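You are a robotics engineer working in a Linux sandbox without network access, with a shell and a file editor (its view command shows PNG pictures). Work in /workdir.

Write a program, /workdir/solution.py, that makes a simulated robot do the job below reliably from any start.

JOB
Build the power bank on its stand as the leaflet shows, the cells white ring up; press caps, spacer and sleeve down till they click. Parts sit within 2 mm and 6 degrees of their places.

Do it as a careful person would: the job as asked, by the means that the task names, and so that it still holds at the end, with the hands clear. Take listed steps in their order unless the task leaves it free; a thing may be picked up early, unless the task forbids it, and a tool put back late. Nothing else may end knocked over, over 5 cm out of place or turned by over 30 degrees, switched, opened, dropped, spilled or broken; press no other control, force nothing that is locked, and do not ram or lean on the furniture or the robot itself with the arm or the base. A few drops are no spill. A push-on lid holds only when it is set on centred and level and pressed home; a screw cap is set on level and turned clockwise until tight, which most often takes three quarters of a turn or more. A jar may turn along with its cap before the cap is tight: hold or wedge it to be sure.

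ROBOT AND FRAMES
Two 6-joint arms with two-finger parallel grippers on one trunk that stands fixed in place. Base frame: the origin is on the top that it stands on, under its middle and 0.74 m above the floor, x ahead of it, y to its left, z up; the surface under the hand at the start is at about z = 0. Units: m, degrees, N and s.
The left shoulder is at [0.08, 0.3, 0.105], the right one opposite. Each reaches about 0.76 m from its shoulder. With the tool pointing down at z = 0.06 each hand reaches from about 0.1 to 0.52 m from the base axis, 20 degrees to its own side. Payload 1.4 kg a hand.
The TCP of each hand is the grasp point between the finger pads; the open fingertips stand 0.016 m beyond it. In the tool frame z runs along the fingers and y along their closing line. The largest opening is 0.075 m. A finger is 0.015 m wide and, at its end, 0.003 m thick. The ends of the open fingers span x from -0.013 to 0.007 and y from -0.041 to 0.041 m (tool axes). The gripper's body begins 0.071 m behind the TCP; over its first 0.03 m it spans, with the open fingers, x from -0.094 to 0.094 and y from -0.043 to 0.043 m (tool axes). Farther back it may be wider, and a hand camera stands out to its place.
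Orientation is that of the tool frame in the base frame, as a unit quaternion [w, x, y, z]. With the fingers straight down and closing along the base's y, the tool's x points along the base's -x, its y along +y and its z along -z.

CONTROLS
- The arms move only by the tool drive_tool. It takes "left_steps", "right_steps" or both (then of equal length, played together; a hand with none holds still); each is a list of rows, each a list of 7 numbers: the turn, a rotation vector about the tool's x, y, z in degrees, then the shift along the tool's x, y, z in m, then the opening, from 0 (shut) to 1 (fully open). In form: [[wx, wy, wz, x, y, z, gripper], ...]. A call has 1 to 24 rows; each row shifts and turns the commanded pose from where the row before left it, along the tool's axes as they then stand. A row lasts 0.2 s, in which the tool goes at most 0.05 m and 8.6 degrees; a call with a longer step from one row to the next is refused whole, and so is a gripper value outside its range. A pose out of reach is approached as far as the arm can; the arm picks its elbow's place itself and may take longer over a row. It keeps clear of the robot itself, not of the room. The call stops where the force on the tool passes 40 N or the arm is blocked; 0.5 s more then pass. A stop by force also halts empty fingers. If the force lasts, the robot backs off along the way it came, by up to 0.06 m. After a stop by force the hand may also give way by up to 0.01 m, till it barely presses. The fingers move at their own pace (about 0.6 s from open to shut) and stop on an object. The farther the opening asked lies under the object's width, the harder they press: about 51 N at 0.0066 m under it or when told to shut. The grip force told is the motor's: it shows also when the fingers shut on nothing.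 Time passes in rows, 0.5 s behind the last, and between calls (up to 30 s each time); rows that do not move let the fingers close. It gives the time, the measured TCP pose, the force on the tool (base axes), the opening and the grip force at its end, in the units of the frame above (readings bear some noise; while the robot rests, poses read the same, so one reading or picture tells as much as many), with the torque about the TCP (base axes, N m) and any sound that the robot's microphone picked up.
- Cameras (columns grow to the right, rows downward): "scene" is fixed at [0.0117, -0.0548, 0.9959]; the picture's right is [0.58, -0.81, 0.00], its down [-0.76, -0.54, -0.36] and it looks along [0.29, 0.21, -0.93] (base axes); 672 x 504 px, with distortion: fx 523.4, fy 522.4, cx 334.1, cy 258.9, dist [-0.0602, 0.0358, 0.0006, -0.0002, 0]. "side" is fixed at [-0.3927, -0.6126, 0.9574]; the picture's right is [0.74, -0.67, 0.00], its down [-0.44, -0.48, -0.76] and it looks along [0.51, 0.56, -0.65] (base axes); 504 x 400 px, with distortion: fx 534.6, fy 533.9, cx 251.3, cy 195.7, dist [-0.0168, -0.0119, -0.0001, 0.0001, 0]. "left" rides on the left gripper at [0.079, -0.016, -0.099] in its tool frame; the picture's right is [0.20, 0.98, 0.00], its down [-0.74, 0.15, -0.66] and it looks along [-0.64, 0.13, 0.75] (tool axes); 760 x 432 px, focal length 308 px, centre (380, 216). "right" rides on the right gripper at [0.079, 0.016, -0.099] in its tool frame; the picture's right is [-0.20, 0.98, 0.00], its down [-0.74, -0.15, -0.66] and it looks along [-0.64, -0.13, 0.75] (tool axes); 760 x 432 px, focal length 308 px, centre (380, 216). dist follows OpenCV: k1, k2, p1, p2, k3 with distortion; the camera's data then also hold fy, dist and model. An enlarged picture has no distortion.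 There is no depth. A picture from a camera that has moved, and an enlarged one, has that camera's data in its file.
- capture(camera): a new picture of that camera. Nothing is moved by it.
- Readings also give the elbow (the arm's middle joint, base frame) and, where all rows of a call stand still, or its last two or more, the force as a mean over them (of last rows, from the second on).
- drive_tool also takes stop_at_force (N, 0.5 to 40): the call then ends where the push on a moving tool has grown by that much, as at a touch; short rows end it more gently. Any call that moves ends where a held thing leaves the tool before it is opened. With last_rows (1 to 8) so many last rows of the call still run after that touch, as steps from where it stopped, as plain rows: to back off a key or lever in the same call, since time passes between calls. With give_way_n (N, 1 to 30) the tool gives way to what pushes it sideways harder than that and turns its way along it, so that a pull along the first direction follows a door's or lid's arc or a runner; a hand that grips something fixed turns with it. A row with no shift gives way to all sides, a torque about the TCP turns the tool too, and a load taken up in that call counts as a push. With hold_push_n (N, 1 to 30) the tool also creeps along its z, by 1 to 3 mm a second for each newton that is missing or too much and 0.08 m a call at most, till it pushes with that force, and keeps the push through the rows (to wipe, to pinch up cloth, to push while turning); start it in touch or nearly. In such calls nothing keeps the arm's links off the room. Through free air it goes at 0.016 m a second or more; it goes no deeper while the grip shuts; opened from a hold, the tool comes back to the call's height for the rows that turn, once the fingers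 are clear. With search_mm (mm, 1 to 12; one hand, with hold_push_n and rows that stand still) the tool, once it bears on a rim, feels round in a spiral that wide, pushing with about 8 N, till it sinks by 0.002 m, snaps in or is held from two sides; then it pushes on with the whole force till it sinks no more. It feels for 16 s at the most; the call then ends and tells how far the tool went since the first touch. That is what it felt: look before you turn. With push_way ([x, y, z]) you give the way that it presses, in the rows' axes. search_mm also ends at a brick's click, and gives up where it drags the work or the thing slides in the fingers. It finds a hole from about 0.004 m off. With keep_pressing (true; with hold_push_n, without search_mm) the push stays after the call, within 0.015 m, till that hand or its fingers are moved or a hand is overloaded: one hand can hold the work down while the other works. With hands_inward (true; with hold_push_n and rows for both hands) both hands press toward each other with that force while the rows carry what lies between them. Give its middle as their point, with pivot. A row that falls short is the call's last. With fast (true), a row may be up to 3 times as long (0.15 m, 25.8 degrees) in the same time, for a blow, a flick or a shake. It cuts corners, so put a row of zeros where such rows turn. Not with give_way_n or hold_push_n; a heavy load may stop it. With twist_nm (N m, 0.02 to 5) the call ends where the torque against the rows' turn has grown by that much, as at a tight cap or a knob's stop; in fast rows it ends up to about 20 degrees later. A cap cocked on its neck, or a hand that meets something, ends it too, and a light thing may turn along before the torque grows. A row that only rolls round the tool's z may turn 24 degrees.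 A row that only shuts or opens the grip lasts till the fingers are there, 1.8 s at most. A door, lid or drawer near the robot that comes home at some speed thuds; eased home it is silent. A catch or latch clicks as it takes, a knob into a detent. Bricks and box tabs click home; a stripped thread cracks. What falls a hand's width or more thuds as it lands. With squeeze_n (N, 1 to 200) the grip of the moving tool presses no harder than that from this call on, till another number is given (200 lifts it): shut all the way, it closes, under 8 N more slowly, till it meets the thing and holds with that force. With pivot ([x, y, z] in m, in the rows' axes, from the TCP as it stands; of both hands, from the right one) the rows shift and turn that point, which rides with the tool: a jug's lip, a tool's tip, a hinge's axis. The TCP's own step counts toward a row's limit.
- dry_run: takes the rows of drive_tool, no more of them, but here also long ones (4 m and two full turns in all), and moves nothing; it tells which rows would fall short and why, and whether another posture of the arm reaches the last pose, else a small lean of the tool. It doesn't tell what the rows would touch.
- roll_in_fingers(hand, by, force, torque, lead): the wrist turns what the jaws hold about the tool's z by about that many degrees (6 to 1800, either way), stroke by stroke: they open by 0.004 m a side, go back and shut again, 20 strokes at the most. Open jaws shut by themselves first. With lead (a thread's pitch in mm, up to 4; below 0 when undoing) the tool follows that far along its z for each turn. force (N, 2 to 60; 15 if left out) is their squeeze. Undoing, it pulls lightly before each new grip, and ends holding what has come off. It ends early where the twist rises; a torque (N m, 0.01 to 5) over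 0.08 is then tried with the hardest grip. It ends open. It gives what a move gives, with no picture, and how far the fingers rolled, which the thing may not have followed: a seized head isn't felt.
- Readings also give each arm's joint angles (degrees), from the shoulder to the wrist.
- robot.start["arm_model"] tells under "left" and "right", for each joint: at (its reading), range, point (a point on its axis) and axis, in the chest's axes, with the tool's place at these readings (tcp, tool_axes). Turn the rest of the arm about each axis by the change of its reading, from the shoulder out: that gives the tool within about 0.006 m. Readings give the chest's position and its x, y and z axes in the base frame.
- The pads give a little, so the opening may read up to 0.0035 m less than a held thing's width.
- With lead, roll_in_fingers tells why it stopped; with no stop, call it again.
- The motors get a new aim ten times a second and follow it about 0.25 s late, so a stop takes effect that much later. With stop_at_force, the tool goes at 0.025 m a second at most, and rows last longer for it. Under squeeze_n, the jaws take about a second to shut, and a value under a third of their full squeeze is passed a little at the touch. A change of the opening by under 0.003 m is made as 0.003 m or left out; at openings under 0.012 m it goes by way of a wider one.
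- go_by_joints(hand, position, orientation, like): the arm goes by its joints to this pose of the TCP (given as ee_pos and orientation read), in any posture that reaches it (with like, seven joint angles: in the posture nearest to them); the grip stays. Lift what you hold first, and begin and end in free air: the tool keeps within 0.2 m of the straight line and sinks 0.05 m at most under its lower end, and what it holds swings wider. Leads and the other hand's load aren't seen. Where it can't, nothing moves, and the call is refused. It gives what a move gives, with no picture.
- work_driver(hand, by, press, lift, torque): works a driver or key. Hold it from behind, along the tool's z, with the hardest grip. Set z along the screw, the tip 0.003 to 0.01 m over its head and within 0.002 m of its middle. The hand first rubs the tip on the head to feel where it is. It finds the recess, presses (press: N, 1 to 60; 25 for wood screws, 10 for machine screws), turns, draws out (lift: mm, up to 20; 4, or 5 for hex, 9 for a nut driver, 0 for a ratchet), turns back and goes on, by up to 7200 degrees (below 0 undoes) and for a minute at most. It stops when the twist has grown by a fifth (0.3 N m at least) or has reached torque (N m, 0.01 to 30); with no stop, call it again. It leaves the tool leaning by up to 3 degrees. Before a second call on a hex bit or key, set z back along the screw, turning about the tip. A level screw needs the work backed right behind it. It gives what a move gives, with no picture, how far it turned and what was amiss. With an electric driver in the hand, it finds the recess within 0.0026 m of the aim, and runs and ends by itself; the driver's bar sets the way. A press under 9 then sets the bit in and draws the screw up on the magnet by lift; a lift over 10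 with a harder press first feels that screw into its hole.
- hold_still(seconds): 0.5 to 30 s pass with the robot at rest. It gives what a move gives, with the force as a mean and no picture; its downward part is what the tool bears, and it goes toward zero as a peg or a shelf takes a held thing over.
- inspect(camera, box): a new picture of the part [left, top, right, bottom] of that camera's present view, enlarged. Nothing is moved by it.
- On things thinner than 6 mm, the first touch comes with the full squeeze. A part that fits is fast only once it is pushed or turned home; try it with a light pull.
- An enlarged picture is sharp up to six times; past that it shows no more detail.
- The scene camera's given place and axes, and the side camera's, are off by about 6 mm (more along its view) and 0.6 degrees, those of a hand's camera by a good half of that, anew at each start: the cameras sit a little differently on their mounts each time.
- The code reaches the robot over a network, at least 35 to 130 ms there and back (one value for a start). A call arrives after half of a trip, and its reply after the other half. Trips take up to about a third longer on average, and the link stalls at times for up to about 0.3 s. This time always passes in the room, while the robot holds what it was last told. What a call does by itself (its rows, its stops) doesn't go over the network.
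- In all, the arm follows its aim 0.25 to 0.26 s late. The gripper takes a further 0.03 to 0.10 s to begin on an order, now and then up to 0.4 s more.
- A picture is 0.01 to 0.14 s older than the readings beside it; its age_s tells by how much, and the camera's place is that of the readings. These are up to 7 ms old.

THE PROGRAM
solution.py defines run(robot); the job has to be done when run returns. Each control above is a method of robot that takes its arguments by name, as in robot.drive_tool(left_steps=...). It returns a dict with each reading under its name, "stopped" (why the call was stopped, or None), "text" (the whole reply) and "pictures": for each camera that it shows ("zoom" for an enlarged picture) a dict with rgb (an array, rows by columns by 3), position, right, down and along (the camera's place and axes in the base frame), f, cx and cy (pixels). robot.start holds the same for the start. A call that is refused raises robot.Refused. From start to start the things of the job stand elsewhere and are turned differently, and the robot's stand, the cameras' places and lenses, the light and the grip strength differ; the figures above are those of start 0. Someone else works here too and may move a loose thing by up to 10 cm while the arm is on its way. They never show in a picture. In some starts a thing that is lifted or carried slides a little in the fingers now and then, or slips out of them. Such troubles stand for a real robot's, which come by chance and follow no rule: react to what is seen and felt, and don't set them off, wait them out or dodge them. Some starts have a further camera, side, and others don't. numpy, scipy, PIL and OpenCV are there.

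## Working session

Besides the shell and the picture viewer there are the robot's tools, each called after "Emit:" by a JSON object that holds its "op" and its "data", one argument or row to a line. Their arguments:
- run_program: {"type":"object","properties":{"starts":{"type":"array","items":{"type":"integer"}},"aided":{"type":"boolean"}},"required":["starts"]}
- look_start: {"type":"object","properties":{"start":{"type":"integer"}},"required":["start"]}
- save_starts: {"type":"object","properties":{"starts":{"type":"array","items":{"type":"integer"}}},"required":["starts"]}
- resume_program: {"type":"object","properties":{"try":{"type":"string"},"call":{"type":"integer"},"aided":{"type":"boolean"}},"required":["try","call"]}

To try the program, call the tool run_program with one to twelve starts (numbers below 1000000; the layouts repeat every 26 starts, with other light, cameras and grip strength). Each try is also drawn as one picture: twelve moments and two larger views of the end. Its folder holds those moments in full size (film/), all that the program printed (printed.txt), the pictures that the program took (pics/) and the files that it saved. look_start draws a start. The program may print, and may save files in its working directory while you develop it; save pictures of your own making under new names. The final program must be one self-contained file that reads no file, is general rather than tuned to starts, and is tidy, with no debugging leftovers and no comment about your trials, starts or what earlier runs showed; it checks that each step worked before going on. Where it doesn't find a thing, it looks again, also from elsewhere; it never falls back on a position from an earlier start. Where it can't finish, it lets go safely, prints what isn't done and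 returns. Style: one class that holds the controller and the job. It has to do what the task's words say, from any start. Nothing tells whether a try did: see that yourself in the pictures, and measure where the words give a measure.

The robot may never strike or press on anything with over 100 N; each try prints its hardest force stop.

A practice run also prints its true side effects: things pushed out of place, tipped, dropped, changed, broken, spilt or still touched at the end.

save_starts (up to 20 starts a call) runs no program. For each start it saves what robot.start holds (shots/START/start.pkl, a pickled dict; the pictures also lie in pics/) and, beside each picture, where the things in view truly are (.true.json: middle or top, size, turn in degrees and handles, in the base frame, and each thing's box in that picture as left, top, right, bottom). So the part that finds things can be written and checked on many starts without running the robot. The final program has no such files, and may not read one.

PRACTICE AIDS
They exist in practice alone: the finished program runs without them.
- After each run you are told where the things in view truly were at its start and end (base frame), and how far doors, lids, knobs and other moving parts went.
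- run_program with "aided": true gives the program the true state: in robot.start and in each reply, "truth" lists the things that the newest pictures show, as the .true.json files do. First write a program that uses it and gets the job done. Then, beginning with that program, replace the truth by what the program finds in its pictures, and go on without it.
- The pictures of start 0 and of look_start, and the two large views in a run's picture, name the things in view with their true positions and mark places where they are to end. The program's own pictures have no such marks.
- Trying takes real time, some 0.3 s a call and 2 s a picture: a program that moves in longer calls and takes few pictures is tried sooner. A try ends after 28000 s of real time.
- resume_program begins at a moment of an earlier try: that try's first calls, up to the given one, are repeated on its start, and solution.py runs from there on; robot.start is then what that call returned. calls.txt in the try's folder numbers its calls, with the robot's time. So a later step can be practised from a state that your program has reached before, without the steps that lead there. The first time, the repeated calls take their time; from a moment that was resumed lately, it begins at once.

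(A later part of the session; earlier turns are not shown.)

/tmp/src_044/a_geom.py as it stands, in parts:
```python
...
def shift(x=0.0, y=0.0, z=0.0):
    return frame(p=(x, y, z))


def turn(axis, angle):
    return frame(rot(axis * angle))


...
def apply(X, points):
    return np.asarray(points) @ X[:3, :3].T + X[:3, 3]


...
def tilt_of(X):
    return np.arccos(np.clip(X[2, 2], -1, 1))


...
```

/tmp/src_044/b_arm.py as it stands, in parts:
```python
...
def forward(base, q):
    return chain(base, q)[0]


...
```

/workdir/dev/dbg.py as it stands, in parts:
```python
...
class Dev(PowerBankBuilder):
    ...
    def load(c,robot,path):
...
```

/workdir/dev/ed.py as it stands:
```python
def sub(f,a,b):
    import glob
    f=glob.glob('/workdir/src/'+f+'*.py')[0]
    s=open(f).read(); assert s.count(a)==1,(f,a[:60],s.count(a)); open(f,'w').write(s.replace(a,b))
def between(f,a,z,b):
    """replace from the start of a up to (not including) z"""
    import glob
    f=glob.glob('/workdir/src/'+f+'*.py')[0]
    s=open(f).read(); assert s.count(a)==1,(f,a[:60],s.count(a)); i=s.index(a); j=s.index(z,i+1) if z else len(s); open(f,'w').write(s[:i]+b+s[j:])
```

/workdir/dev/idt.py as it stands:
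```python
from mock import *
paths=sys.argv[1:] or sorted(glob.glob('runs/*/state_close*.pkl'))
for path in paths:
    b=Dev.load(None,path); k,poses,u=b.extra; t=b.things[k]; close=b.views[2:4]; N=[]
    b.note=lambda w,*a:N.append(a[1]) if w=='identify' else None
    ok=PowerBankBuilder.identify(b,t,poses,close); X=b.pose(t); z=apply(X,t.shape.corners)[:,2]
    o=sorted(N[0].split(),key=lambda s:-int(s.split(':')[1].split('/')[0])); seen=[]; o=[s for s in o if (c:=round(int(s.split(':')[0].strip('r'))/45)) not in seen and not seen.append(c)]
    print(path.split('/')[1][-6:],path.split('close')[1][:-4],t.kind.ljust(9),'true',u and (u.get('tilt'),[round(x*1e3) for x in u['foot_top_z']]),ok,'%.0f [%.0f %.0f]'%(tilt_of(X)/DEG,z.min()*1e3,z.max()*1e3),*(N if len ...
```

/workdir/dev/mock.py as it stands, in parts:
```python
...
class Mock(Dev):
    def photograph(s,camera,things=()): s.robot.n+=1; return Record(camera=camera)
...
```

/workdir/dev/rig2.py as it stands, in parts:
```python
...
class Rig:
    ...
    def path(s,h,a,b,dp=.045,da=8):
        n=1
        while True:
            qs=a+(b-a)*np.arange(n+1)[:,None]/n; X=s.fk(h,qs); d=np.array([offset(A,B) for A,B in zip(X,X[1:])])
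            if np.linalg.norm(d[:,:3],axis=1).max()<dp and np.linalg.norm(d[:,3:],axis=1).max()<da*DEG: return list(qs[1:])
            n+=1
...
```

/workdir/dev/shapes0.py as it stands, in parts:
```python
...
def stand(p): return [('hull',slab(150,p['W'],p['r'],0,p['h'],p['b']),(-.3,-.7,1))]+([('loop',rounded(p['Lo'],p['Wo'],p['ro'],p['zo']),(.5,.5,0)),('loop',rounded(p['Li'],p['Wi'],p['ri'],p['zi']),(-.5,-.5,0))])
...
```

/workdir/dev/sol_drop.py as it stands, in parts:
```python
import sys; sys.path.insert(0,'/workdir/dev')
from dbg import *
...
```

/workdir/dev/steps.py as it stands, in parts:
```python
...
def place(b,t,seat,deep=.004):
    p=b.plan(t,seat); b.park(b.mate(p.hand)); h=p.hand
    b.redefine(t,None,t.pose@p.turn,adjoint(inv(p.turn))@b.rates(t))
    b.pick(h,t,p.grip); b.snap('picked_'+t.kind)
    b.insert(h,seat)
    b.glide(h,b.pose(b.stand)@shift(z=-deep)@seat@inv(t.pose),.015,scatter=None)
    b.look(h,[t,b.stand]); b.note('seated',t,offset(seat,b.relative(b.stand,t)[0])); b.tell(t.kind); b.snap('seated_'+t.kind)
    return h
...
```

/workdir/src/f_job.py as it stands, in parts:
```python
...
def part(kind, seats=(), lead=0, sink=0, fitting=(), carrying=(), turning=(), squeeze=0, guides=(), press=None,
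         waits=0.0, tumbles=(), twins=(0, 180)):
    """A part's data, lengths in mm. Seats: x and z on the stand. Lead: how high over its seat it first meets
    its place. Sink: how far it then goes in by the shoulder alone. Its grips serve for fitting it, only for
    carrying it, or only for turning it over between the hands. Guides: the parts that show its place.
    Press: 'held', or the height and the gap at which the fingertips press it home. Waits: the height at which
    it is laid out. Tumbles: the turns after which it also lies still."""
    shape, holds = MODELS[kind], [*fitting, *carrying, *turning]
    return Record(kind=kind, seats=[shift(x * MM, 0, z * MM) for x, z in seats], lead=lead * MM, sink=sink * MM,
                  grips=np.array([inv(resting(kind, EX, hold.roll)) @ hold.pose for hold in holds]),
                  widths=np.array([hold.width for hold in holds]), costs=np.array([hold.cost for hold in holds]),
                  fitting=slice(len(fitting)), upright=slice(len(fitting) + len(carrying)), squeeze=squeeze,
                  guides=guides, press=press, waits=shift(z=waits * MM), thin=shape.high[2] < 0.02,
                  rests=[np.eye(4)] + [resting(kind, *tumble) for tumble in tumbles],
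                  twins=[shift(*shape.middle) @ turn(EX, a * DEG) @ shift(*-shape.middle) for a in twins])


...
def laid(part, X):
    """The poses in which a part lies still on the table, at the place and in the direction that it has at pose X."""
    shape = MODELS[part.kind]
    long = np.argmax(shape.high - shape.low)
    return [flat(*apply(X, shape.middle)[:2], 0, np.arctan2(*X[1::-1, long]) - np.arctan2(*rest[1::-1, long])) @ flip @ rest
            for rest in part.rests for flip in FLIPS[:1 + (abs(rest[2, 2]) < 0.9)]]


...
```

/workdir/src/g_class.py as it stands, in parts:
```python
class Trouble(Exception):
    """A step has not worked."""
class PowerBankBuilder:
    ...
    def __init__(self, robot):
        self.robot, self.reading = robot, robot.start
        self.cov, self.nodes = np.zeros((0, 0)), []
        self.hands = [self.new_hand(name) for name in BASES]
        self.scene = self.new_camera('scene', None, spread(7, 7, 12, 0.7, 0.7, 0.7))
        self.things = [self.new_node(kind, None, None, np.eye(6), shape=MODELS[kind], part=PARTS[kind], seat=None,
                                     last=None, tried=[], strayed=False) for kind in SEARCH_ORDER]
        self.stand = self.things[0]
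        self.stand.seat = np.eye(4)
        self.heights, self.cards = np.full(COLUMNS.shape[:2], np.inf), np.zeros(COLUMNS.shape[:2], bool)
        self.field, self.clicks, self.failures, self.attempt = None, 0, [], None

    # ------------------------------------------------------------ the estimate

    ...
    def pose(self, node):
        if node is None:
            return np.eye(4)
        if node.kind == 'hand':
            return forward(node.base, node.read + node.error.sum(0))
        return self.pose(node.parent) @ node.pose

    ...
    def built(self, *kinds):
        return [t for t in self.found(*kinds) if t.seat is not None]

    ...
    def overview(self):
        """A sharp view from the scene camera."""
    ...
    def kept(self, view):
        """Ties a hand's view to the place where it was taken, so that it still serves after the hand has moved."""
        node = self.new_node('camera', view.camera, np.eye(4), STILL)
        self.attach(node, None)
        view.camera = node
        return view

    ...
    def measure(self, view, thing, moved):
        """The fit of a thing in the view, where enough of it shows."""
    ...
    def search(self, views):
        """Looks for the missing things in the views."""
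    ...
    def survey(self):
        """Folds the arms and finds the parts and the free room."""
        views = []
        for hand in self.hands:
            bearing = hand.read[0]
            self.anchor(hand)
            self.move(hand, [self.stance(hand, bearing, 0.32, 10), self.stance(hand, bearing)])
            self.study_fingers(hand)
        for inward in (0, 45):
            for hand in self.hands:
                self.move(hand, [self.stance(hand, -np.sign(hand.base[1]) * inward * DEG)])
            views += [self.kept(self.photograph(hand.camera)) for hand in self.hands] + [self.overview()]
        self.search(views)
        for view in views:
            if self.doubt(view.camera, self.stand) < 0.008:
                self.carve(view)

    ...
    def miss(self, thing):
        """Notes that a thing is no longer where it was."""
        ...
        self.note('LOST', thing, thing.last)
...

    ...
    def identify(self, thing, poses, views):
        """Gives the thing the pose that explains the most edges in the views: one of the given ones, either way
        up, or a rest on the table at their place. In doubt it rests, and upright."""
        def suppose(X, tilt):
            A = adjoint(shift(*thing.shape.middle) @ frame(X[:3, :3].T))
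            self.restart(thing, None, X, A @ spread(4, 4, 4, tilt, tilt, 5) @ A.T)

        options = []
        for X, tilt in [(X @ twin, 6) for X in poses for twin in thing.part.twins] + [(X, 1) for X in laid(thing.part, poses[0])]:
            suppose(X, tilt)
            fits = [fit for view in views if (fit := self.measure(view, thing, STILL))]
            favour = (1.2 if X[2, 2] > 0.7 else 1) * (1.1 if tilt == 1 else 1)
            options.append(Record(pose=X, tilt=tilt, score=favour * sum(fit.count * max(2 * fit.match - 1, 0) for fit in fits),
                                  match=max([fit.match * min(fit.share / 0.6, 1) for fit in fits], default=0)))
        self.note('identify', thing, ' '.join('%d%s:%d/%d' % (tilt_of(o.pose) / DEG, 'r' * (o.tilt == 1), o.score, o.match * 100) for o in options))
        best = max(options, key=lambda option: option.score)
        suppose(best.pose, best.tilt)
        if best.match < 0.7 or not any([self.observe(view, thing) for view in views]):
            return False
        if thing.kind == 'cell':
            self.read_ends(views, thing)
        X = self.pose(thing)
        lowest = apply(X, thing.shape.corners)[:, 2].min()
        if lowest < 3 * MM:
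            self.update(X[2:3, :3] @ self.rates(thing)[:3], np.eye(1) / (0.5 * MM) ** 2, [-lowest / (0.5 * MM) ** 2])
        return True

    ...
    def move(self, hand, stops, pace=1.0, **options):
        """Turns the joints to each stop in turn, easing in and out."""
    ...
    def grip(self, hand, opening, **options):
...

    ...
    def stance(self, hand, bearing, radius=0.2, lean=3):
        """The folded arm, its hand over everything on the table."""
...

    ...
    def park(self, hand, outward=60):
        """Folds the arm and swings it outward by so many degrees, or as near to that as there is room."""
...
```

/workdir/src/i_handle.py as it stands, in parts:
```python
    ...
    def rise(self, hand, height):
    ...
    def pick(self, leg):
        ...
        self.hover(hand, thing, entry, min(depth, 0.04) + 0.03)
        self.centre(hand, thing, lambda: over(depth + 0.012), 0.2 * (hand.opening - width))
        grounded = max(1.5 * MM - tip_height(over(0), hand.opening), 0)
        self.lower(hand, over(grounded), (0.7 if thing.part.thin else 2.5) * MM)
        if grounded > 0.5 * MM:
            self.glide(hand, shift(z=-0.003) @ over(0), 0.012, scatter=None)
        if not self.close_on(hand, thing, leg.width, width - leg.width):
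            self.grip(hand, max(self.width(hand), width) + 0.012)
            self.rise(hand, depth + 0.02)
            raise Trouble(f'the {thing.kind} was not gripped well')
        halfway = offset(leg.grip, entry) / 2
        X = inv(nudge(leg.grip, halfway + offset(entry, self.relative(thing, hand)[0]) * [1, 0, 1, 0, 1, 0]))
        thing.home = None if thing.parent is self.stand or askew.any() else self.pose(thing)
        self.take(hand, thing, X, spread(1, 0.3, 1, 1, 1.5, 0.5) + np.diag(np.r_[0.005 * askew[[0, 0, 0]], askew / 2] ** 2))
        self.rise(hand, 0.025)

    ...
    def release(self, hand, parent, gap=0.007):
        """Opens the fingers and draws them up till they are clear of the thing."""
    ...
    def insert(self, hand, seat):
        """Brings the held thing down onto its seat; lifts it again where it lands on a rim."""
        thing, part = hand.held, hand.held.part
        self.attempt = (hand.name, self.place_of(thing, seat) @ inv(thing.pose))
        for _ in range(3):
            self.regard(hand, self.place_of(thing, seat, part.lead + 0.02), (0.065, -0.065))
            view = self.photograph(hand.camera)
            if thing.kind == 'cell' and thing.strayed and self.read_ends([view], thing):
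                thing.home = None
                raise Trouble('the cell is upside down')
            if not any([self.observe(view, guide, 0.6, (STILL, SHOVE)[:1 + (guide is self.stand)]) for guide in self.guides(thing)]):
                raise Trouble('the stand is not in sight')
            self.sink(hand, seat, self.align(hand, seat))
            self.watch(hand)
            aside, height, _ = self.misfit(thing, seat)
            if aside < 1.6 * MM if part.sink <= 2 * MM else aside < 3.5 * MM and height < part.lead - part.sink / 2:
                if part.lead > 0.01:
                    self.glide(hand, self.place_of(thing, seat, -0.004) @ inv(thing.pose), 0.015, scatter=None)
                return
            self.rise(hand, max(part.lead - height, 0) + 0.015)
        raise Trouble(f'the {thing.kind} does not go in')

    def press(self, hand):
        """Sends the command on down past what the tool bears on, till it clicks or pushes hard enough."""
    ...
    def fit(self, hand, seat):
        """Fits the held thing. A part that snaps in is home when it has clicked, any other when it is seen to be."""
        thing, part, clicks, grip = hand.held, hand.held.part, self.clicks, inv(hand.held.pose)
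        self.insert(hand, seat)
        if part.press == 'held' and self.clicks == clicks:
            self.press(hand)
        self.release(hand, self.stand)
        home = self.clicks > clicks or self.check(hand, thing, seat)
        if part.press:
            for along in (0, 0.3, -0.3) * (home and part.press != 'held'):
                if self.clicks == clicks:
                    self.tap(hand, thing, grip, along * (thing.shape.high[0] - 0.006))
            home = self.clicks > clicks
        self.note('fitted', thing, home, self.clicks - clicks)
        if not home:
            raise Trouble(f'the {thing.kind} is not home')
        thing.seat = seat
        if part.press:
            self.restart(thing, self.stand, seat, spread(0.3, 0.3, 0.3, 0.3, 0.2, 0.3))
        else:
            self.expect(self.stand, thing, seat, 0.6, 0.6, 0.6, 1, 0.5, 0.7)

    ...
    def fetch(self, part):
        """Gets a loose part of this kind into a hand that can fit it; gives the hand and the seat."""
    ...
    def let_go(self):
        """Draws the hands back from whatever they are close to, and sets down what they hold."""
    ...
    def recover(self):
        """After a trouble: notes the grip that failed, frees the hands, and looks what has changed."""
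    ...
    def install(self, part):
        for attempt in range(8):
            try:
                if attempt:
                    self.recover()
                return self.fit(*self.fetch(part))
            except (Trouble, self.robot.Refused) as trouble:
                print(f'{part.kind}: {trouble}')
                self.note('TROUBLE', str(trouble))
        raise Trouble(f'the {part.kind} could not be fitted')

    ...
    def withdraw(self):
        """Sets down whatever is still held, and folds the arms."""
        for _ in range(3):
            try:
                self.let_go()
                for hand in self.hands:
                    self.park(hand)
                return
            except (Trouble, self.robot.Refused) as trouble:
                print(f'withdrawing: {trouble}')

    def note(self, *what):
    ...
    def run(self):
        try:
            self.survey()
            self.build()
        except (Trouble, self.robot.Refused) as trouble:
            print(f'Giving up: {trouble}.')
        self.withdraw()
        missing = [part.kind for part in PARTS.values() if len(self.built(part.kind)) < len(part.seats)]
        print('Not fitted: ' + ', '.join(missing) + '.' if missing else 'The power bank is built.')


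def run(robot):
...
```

```bash
cd /workdir && cat > /tmp/e6.py <<'E'
import sys; sys.path.insert(0,'/workdir/dev')
from ed import *
between('g','''        options = []
        for X, tilt in [(X @ twin, 6)''','''        suppose(best.pose, best.tilt)''','''        def rated(X, tilt):
            suppose(X, tilt)
            option = Record(pose=X, tilt=tilt, fitted=X, match=0, score=0)
            for view in views:
                if fit := self.measure(view, thing, STILL):
                    option.score += fit.count * max(2 * fit.match - 1, 0) * (1.2 if X[2, 2] > 0.7 else 1) * (1.1 if tilt == 1 else 1)
                    if (match := fit.match * min(fit.share / 0.6, 1)) > option.match:
                        option.match, option.fitted = match, self.pose(view.camera) @ fit.pose
            return option

        twins = thing.part.twins
        options = [rated(X @ twin, 6) for X in poses for twin in twins] + [rated(X, 1) for X in laid(thing.part, poses[0])]
        for option in sorted(options, key=lambda option: option.score)[-2:]:
            options += [rated(option.fitted @ twin, 3) for twin in twins]
        self.note('identify', thing, ' '.join('%d%s:%d/%d' % (tilt_of(o.pose) / DEG, 'r' * (o.tilt == 1), o.score, o.match * 100) for o in options))
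        best = max(options, key=lambda option: option.score)
''')
sub('f','''    shape, holds = MODELS[kind], [*fitting, *carrying, *turning]
''','''    shape, holds = MODELS[kind], [*fitting, *carrying, *turning]
    middle = shift(z=shape.bodies[0][0][:, 2].mean())
''')
sub('f','twins=[shift(*shape.middle) @ turn(EX, a * DEG) @ shift(*-shape.middle) for a in twins])','twins=[middle @ turn(EX, a * DEG) @ inv(middle) for a in twins])')
E
python3 /tmp/e6.py; export OMP_NUM_THREADS=1;  python3 dev/idt.py | cut -c1-110 > /tmp/idt2.txt; grep -v "cell\|bridge\|spacer" /tmp/idt2.txt | cut -c6-95; grep "False" /tmp/idt2.txt
```

```text
2 123 plate     true (30, [5, 18]) True 31 [5 17] 31:1245/99 148:602/100 180r:243/86
2 156 board     true (0, [13, 23]) True 0 [11 21] 0r:590/96 178:344/100
2 196 dust cap  true (0, [0, 9]) True 1 [-0 9] 0r:225/100 179r:188/100 45:91/78
2 259 top cap   true (0, [0, 7]) True 4 [-0 9] 0r:739/100 173:297/100
2 291 foot cap  true (0, [5, 15]) True 0 [5 16] 0r:290/82 179r:213/75 25:82/64
3 149 plate     true (13, [0, 26]) True 13 [0 25] 13:935/97 166:431/100
3 195 board     true (6, [0, 12]) True 7 [-0 11] 5:704/93 177:323/99
3 231 sleeve    true (94, [10, 46]) True 94 [10 45] 93:702/98 0r:0/24
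3 240 dust cap  true (0, [0, 9]) True 0 [0 9] 0r:244/100 180r:203/100 59r:111/92
3 329 foot cap  true (0, [0, 10]) True 13 [3 37] 4:292/82 175:263/88
3 69 dust cap  true (0, [0, 9]) True 1 [-0 9] 0r:204/97 90r:104/75 157:91/88
6 149 plate     true (0, [0, 3]) True 1 [0 3] 0r:1326/95 179r:763/100
6 208 dust cap  true (180, [0, 9]) True 0 [-2 8] 0r:217/100 180r:181/100 59r:62/72
6 274 top cap   true (35, [-2, 21]) True 34 [0 22] 3:712/100 32:710/100 147:297/100
6 66 dust cap  true (180, [0, 9]) True 179 [0 9] 180r:189/100 0:188/100 42:109/83
8 130 plate     true (0, [0, 3]) True 1 [0 3] 0r:964/99 179r:462/100 150:153/76
8 159 board     true (126, [-5, 16]) True 132 [-0 18] 124:426/96 42:334/92 0r:0/26
8 189 dust cap  true (58, [-3, 12]) True 59 [-2 11] 59r:155/100 123:66/83 0r:58/65
8 267 foot cap  true (24, [4, 26]) True 16 [6 24] 0:368/89 169:325/91
8 306 dust cap  true (58, [-3, 12]) True 58 [-1 12] 56:135/92 180r:52/70 90r:48/75
8 66 dust cap  true (58, [-3, 12]) True 58 [0 12] 59r:160/98 0r:60/65 179r:58/69
5 132 plate     true (0, [14, 17]) True 1 [14 17] 0r:959/99 29:874/99 180r:469/100
5 312 dust cap  true (180, [0, 9]) True 180 [-0 9] 179r:128/95 0:76/75 59r:44/70
5 417 foot cap  true (6, [5, 27]) True 5 [6 26] 0r:460/86 180r:287/78
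5 449 foot cap  true (0, [0, 10]) True 1 [-0 11] 0r:587/99 180r:397/90
5 457 dust cap  true (58, [-3, 12]) True 58 [0 12] 59r:141/89 91:63/73 0r:9/55
5 68 dust cap  true (58, [-3, 12]) True 58 [0 13] 59r:167/97 119:74/75 90r:29/63
6 138 plate     true (0, [0, 3]) True 1 [-0 3] 0r:1012/98 180r:664/99
6 186 board     true (10, [0, 13]) True 8 [-0 12] 0r:331/83 170:278/82
6 295 dust cap  true (58, [-3, 12]) True 59 [0 13] 59r:124/84 123:28/67 0r:0/32
6 360 board     true (0, [0, 10]) True 0 [-0 11] 0r:397/88 175:322/93
6 66 dust cap  true (58, [-3, 12]) True 58 [-0 12] 59r:132/86 121:14/60 18:0/44
start8 324 cell      true (90, [-3, 21]) False 16 [9 75] 16:0/14 163:0/25 90r:0/1
start8 95 cell      true (0, [0, 65]) False 58 [25 74] 57:0/6 122:0/5 0r:0/7
```

```bash
cd /workdir && python3 - <<'E'
import sys; sys.path.insert(0,'/workdir/dev')
from dbg import *
import collections
for r in sorted(glob.glob('runs/*/moves.pkl')):
    M=[]
    with open(r,'rb') as f:
        while 1:
            try: M.append(pickle.load(f))
            except EOFError: break
    carries=sum(1 for a,b in zip(M,M[1:]) if b['held'] and not a['held'] and a['hand']==b['hand'])
    out=[]
    for i,m in enumerate(M):
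        if m['stop'] and 'left the' in m['stop']:
            j=i
            while M[j]['held'] or j==i: j-=1
            p0=forward(BASES[m['hand']],M[j]['r1'])[:3,3]; p1=forward(BASES[m['hand']],m['r1'])[:3,3]
            out.append('%s:%s dt%.0f d%.0f/%.0f'%(M[j+1]['held'],m['who'][-1],m['t']-M[j]['t'],1e3*np.linalg.norm((p1-p0)[:2]),1e3*(p1-p0)[2]))
    if out or carries>8: print(r.split('/')[1],carries,out)
E
```

```text
033_start10 13 ['top cap:travel dt3 d3/20']
033_start21 14 []
033_start7 15 []
034_start1 0 ['None:hook dt2 d3/15']
034_start9 0 ['None:run dt2 d7/3']
036_start17 16 []
036_start4 16 []
036_start5 17 []
036_start9 18 []
039_start0 19 ['None:rise dt2 d1/25', 'dust cap:travel dt6 d53/124']
039_start11 2 ['plate:align dt15 d224/31']
039_start14 16 []
039_start5 16 ['cell:travel dt6 d106/164', 'None:rise dt2 d2/26', 'cell:align dt14 d345/70']
040_start2 10 []
040_start3 9 ['None:glide dt1 d4/15']
040_start8 8 ['None:glide dt2 d1/23']
044_start5 3 ['None:glide dt2 d0/25']
045_start5 15 ['dust cap:move dt7 d205/135', 'foot cap:move dt9 d259/76']
045_start6 12 []
```

```bash
cd /workdir && cat > /tmp/e7.py <<'E'
import sys; sys.path.insert(0,'/workdir/dev')
from ed import *
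between('g','''        for inward in (0, 45):''','''        for view in views:
            if self.doubt''','''        for bearings in ((0, 45), (20, 60)):
            for inward in bearings * any(t.pose is None for t in self.things if t.seat is not None or t.part.seats):
                for hand in self.hands:
                    self.move(hand, [self.stance(hand, -np.sign(hand.base[1]) * inward * DEG)])
                views += [self.kept(self.photograph(hand.camera)) for hand in self.hands] + [self.overview()]
            self.search(views)
        if self.stand.pose is None:
            raise Trouble('the stand is not in sight')
''')
between('g','''        for bearings in ((0, 45), (20, 60)):''','''        if self.stand.pose is None:''','''        for bearings in ((0, 45), (20, 60)):
            for inward in bearings:
                for hand in self.hands:
                    self.move(hand, [self.stance(hand, -np.sign(hand.base[1]) * inward * DEG)])
                views += [self.kept(self.photograph(hand.camera)) for hand in self.hands] + [self.overview()]
            self.search(views)
            if all(t.pose is not None for t in self.things if t.kind != 'holder'):
                break
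''')
sub('g','''        self.field, self.clicks, self.failures, self.attempt = None, 0, [], None
''','''        self.field, self.clicks, self.failures, self.attempt = None, 0, [], None
        self.setbacks = (Trouble, robot.Refused, np.linalg.LinAlgError)
''')
sub('i','''            self.rise(hand, depth + 0.02)
            raise Trouble(f'the {thing.kind} was not gripped well')''','''            self.rise(hand, depth + 0.02)
            if thing.strayed:
                self.miss(thing)
            raise Trouble(f'the {thing.kind} was not gripped well')''')
sub('i','''        thing.home = None if thing.parent is self.stand or askew.any() else self.pose(thing)
''','''        seated = thing.parent is self.stand
        thing.home = None if seated or thing.strayed or askew.any() else self.pose(thing)
''')
sub('i','''askew / 2] ** 2))
        self.rise(hand, 0.025)''','''askew / 2] ** 2))
        self.rise(hand, 0.025 + seated * thing.part.lead)''')
sub('i','''                thing.home = None
                raise Trouble('the cell is upside down')''','''                raise Trouble('the cell is upside down')''')
between('i','''        self.insert(hand, seat)
        if part.press == 'held\'''','''        home = self.clicks > clicks or''','''        try:
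            self.insert(hand, seat)
            if part.press == 'held' and self.clicks == clicks:
                self.press(hand)
            self.release(hand, self.stand)
        except Trouble:
            if hand.held or np.linalg.norm(apply(inv(self.pose(self.stand) @ seat), self.pose(hand)[:3, 3] + 0)[:2]) > 0.05:
                raise
''')
between('i','''            if hand.held or np.linalg.norm(apply''','''        home = self.clicks > clicks or''','''            if thing.last is None or np.linalg.norm(apply(inv(self.pose(self.stand) @ seat), thing.last)[:2]) > 0.008:
                raise
            print(f'The {thing.kind} has slipped out right over its place.')
            thing.last = None
            self.grip(hand, 0.045)
            self.rise(hand, 0.025)
''')
between('i','''    def install(self, part):''','''    def note(self''','''    def install(self, part):
        for attempt in range(10):
            try:
                if attempt:
                    self.recover()
                return self.fit(*self.fetch(part))
            except self.setbacks as trouble:
                print(f'{part.kind}: {trouble}')
                self.note('TROUBLE', str(trouble))
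        raise Trouble(f'the {part.kind} could not be fitted')

    def build(self):
        for part in PARTS.values():
            while len(self.built(part.kind)) < len(part.seats):
                self.install(part)
                self.note('done', part)

    def withdraw(self):
        """Sets down whatever is still held, and folds the arms away from the stand."""
        for _ in range(3):
            try:
                self.let_go()
                for hand in self.hands:
                    self.park(hand, -45 if self.pose(self.stand)[1, 3] / hand.base[1] > 1.2 else 60)
                return
            except self.setbacks as trouble:
                print(f'withdrawing: {trouble}')

''')
between('i','''    def run(self):''','''        missing = ''','''    def run(self):
        try:
            self.survey()
            try:
                self.build()
            finally:
                self.withdraw()
        except self.setbacks as trouble:
            print(f'Giving up: {trouble}.')
''')
E
python3 /tmp/e7.py; sed -n '/def fit(self/,/def loose/p' src/i_handle.py; cat dev/mk.py; sed -n 1,60p dev/mock.py
```

```text
    def fit(self, hand, seat):
        """Fits the held thing. A part that snaps in is home when it has clicked, any other when it is seen to be."""
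        thing, part, clicks, grip = hand.held, hand.held.part, self.clicks, inv(hand.held.pose)
        try:
            self.insert(hand, seat)
            if part.press == 'held' and self.clicks == clicks:
                self.press(hand)
            self.release(hand, self.stand)
        except Trouble:
            if thing.last is None or np.linalg.norm(apply(inv(self.pose(self.stand) @ seat), thing.last)[:2]) > 0.008:
                raise
            print(f'The {thing.kind} has slipped out right over its place.')
            thing.last = None
            self.grip(hand, 0.045)
            self.rise(hand, 0.025)
        home = self.clicks > clicks or self.check(hand, thing, seat)
        if part.press:
            for along in (0, 0.3, -0.3) * (home and part.press != 'held'):
                if self.clicks == clicks:
                    self.tap(hand, thing, grip, along * (thing.shape.high[0] - 0.006))
            home = self.clicks > clicks
        self.note('fitted', thing, home, self.clicks - clicks)
        if not home:
            raise Trouble(f'the {thing.kind} is not home')
        thing.seat = seat
        if part.press:
            self.restart(thing, self.stand, seat, spread(0.3, 0.3, 0.3, 0.3, 0.2, 0.3))
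        else:
            self.expect(self.stand, thing, seat, 0.6, 0.6, 0.6, 1, 0.5, 0.7)

    # ------------------------------------------------------------ the job

    def loose(self, part):
"""mk.py RUN [from-part] : redo the survey from saved views with the present code, then mock the build"""
from mock import *
def resurvey(run):
    d='/workdir/runs/'+run; b=Dev.load(None,sorted(glob.glob(d+'/state_search*.pkl'),key=os.path.getmtime)[0]); V=b.views; b.search(V)
    for v in V: b.carve(v)
    b.views=None; b.__class__=Mock; b.robot=Fake(b); return b
def skip(b,upto):
    for p in PARTS.values():
        if p.kind==upto: break
        for t,seat in zip([t for t in b.things if t.kind==p.kind],p.seats): b.restart(t,b.stand,seat,spread(*[.3]*6)); t.seat=seat
if __name__=='__main__':
    for run in sys.argv[2:]:
        LOG('==',run); b=resurvey(run); skip(b,sys.argv[1])
        try: b.install(PARTS[sys.argv[1]]) if sys.argv[1]=='sleeve' else b.build()
        except Trouble as e: print(e)
from ana import *
import dbg
dbg._log[0]=open('/tmp/mock.log','w')
import inspect
exec(inspect.getsource(inverse).replace('def inverse','def inverse2').replace('0.98','0.9999'))
class Fake:
    Refused=KeyError
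    def __init__(s,b):
        s.b=b; s.n=0; s.r=dict(b.reading); s.cmd={h.name:forward(h.base,h.aim) for h in b.hands}; s.q={h.name:h.read.copy() for h in b.hands}
    def go_by_joints(s,**kw): return dict(s.r,text='')
    def drive_tool(s,**kw):
        s.n+=1
        for h in BASES:
            rows=kw.get(h+'_steps',[]); assert len(rows)<=24
            for r in rows:
                assert np.linalg.norm(r[:3])<=8.6 and np.linalg.norm(r[3:6])<=.05 and 0<=r[6]<=1,r
                s.cmd[h]=nudge(s.cmd[h],np.r_[r[3:6],np.array(r[:3])*DEG]); c=inverse2(BASES[h],s.cmd[h])
                if not slack(c)>-1.5*DEG: LOG('OUT OF REACH',f2(c/DEG)); s.r['text']='out of reach'; s.cmd[h]=forward(BASES[h],s.q[h]); return dict(s.r)
                s.q[h]=np.clip(s.q[h],c-FRICTION,c+FRICTION); s.r['clock']+=.2
                s.r[h+'_width']=r[6]*.075 if r[6] else getattr(s.b,'expected',0)
            q=s.q[h]/DEG*SIGNS[h]+[0,0,90,0,90,0]; s.r[h+'_joint angles']=list(np.insert(q,2,0).round(1))
        s.r['text']=''; s.r['stopped']=None; return dict(s.r)
class Mock(Dev):
    def photograph(s,camera,things=()): s.robot.n+=1; return Record(camera=camera)
    def read_label(s,v,t): pass
    def study_fingers(s,h): pass
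    def press(s,hand): s.clicks+=1
    def observe(s,view,thing,least=.6,moves=None): s.expect(view.camera,thing,s.relative(view.camera,thing)[0],.2,.2,.2,.2,.2,.2); return True
    def carve(s,v): pass
    def close_on(s,hand,thing,w,*a): s.expected=w; return super().close_on(hand,thing,w,*a)
    def snap(s,t): pass
def mock(path):
    b=Mock.load(None,path); b.robot=Fake(b); return b
```

```bash
cd /workdir && export OMP_NUM_THREADS=1; python3 - <<'E' > /tmp/runs.txt
import glob,re
d={}
for f in sorted(glob.glob('runs/*/state_search3*.pkl')):
    r=f.split('/')[1]; d[int(r.split('start')[1])%26]=r
print(*[d[k] for k in sorted(d)])
E
cat /tmp/runs.txt; time python3 dev/mk.py "foot cap" $(cat /tmp/runs.txt) 2>&1 | tail; grep -E "==|PLAN|TROUBLE|HOOK|OUT" /tmp/mock.log | awk '/==/{printf "\n%s",$2} /PLAN/{for(i=1;i<=NF;i++) if($i=="cost"&&$(i+1)>6) printf " %s:%s",$3,$(i+1)} /HOOK/{printf " H%s:%s",$3,$7} /TROUBLE|OUT/{printf " !!%s",$0}'
```

```text
039_start0 035_start1 040_start2 040_start3 036_start4 045_start5 045_start6 033_start7 040_start8 036_start9 033_start10 039_start11 039_start14 036_start17 017_start19 033_start21
  File "/workdir/dev/mk.py", line 14, in <module>
    try: b.install(PARTS[sys.argv[1]]) if sys.argv[1]=='sleeve' else b.build()
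                                                                     ~~~~~~~^^
  File "ALL", line 2257, in build
    self.install(part)
    ~~~~~~~~~~~~^^^^^^
  File "ALL", line 2249, in install
    except self.setbacks as trouble:
           ^^^^^^^^^^^^^
AttributeError: 'Mock' object has no attribute 'setbacks'

039_start0 bridge:7.9 sleeve:6.6 dust:8.6
035_start1 H0:10.81
040_start2 H1:18.73 H0:2.01 sleeve:11.6 sleeve:11.6 sleeve:11.6 sleeve:11.6
real	1m19.493s
user	1m17.841s
sys	0m1.184s
```

```bash
cd /workdir; wc -l src/*.py; ls dev runs | head -150
```

```text
   129 src/a_geom.py
    69 src/b_arm.py
    54 src/c_shapes.py
   392 src/d_vision.py
   104 src/e_room.py
   191 src/f_job.py
   667 src/g_class.py
   176 src/h_plan.py
   506 src/i_handle.py
  2288 total
dev:
__pycache__
ana.py
cam.py
cv.py
dbg.py
ed.py
edges.py
ex5.py
exp_foot.py
fallback_041.py
ff.py
ff2.py
final_v0.py
fit0.py
fitdry.py
fitdry2.py
fitdry3.py
fitdry4.py
fitdry5.py
fitdry6.py
fitdry7.py
idt.py
kin.py
lg.sh
lib.py
make.py
mflip.py
mk.py
mock.py
mont.py
mv.py
plot.py
ref2.py
refine.py
resurvey.py
rig.py
rig2.py
shapes0.py
show.py
sol_drop.py
sol_dry.py
sol_full.py
steps.py
survey.py
tr.py
why.py

runs:
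003_start1
004_start3
005_start3
006_start8
007_start8
008_start8
009_start8
010_start25
011_start25
012_start25
013_start25
013_start8
014_start26
014_start27
014_start28
014_start29
014_start30
014_start31
014_start32
014_start33
014_start34
014_start35
014_start36
014_start37
015_start0
016_start0
016_start19
017_start0
017_start19
018_start0
019_start0
019_start26
020_start0
021_start0
022_start0
023_start0
024_start0
025_start0
026_start0
027_start0
028_start0
029_start10
029_start21
029_start3
029_start7
030_start21
031_start21
032_start10
032_start21
032_start3
032_start7
033_start10
033_start21
033_start3
033_start7
034_start1
034_start17
034_start4
034_start9
035_start1
035_start17
035_start4
035_start9
036_start17
036_start4
036_start5
036_start9
037_start17
038_start5
039_start0
039_start11
039_start14
039_start5
040_start2
040_start3
040_start6
040_start8
041_start12
041_start13
042_start0
042_start1
043_start5
044_start5
044_start6
045_start5
045_start6
```

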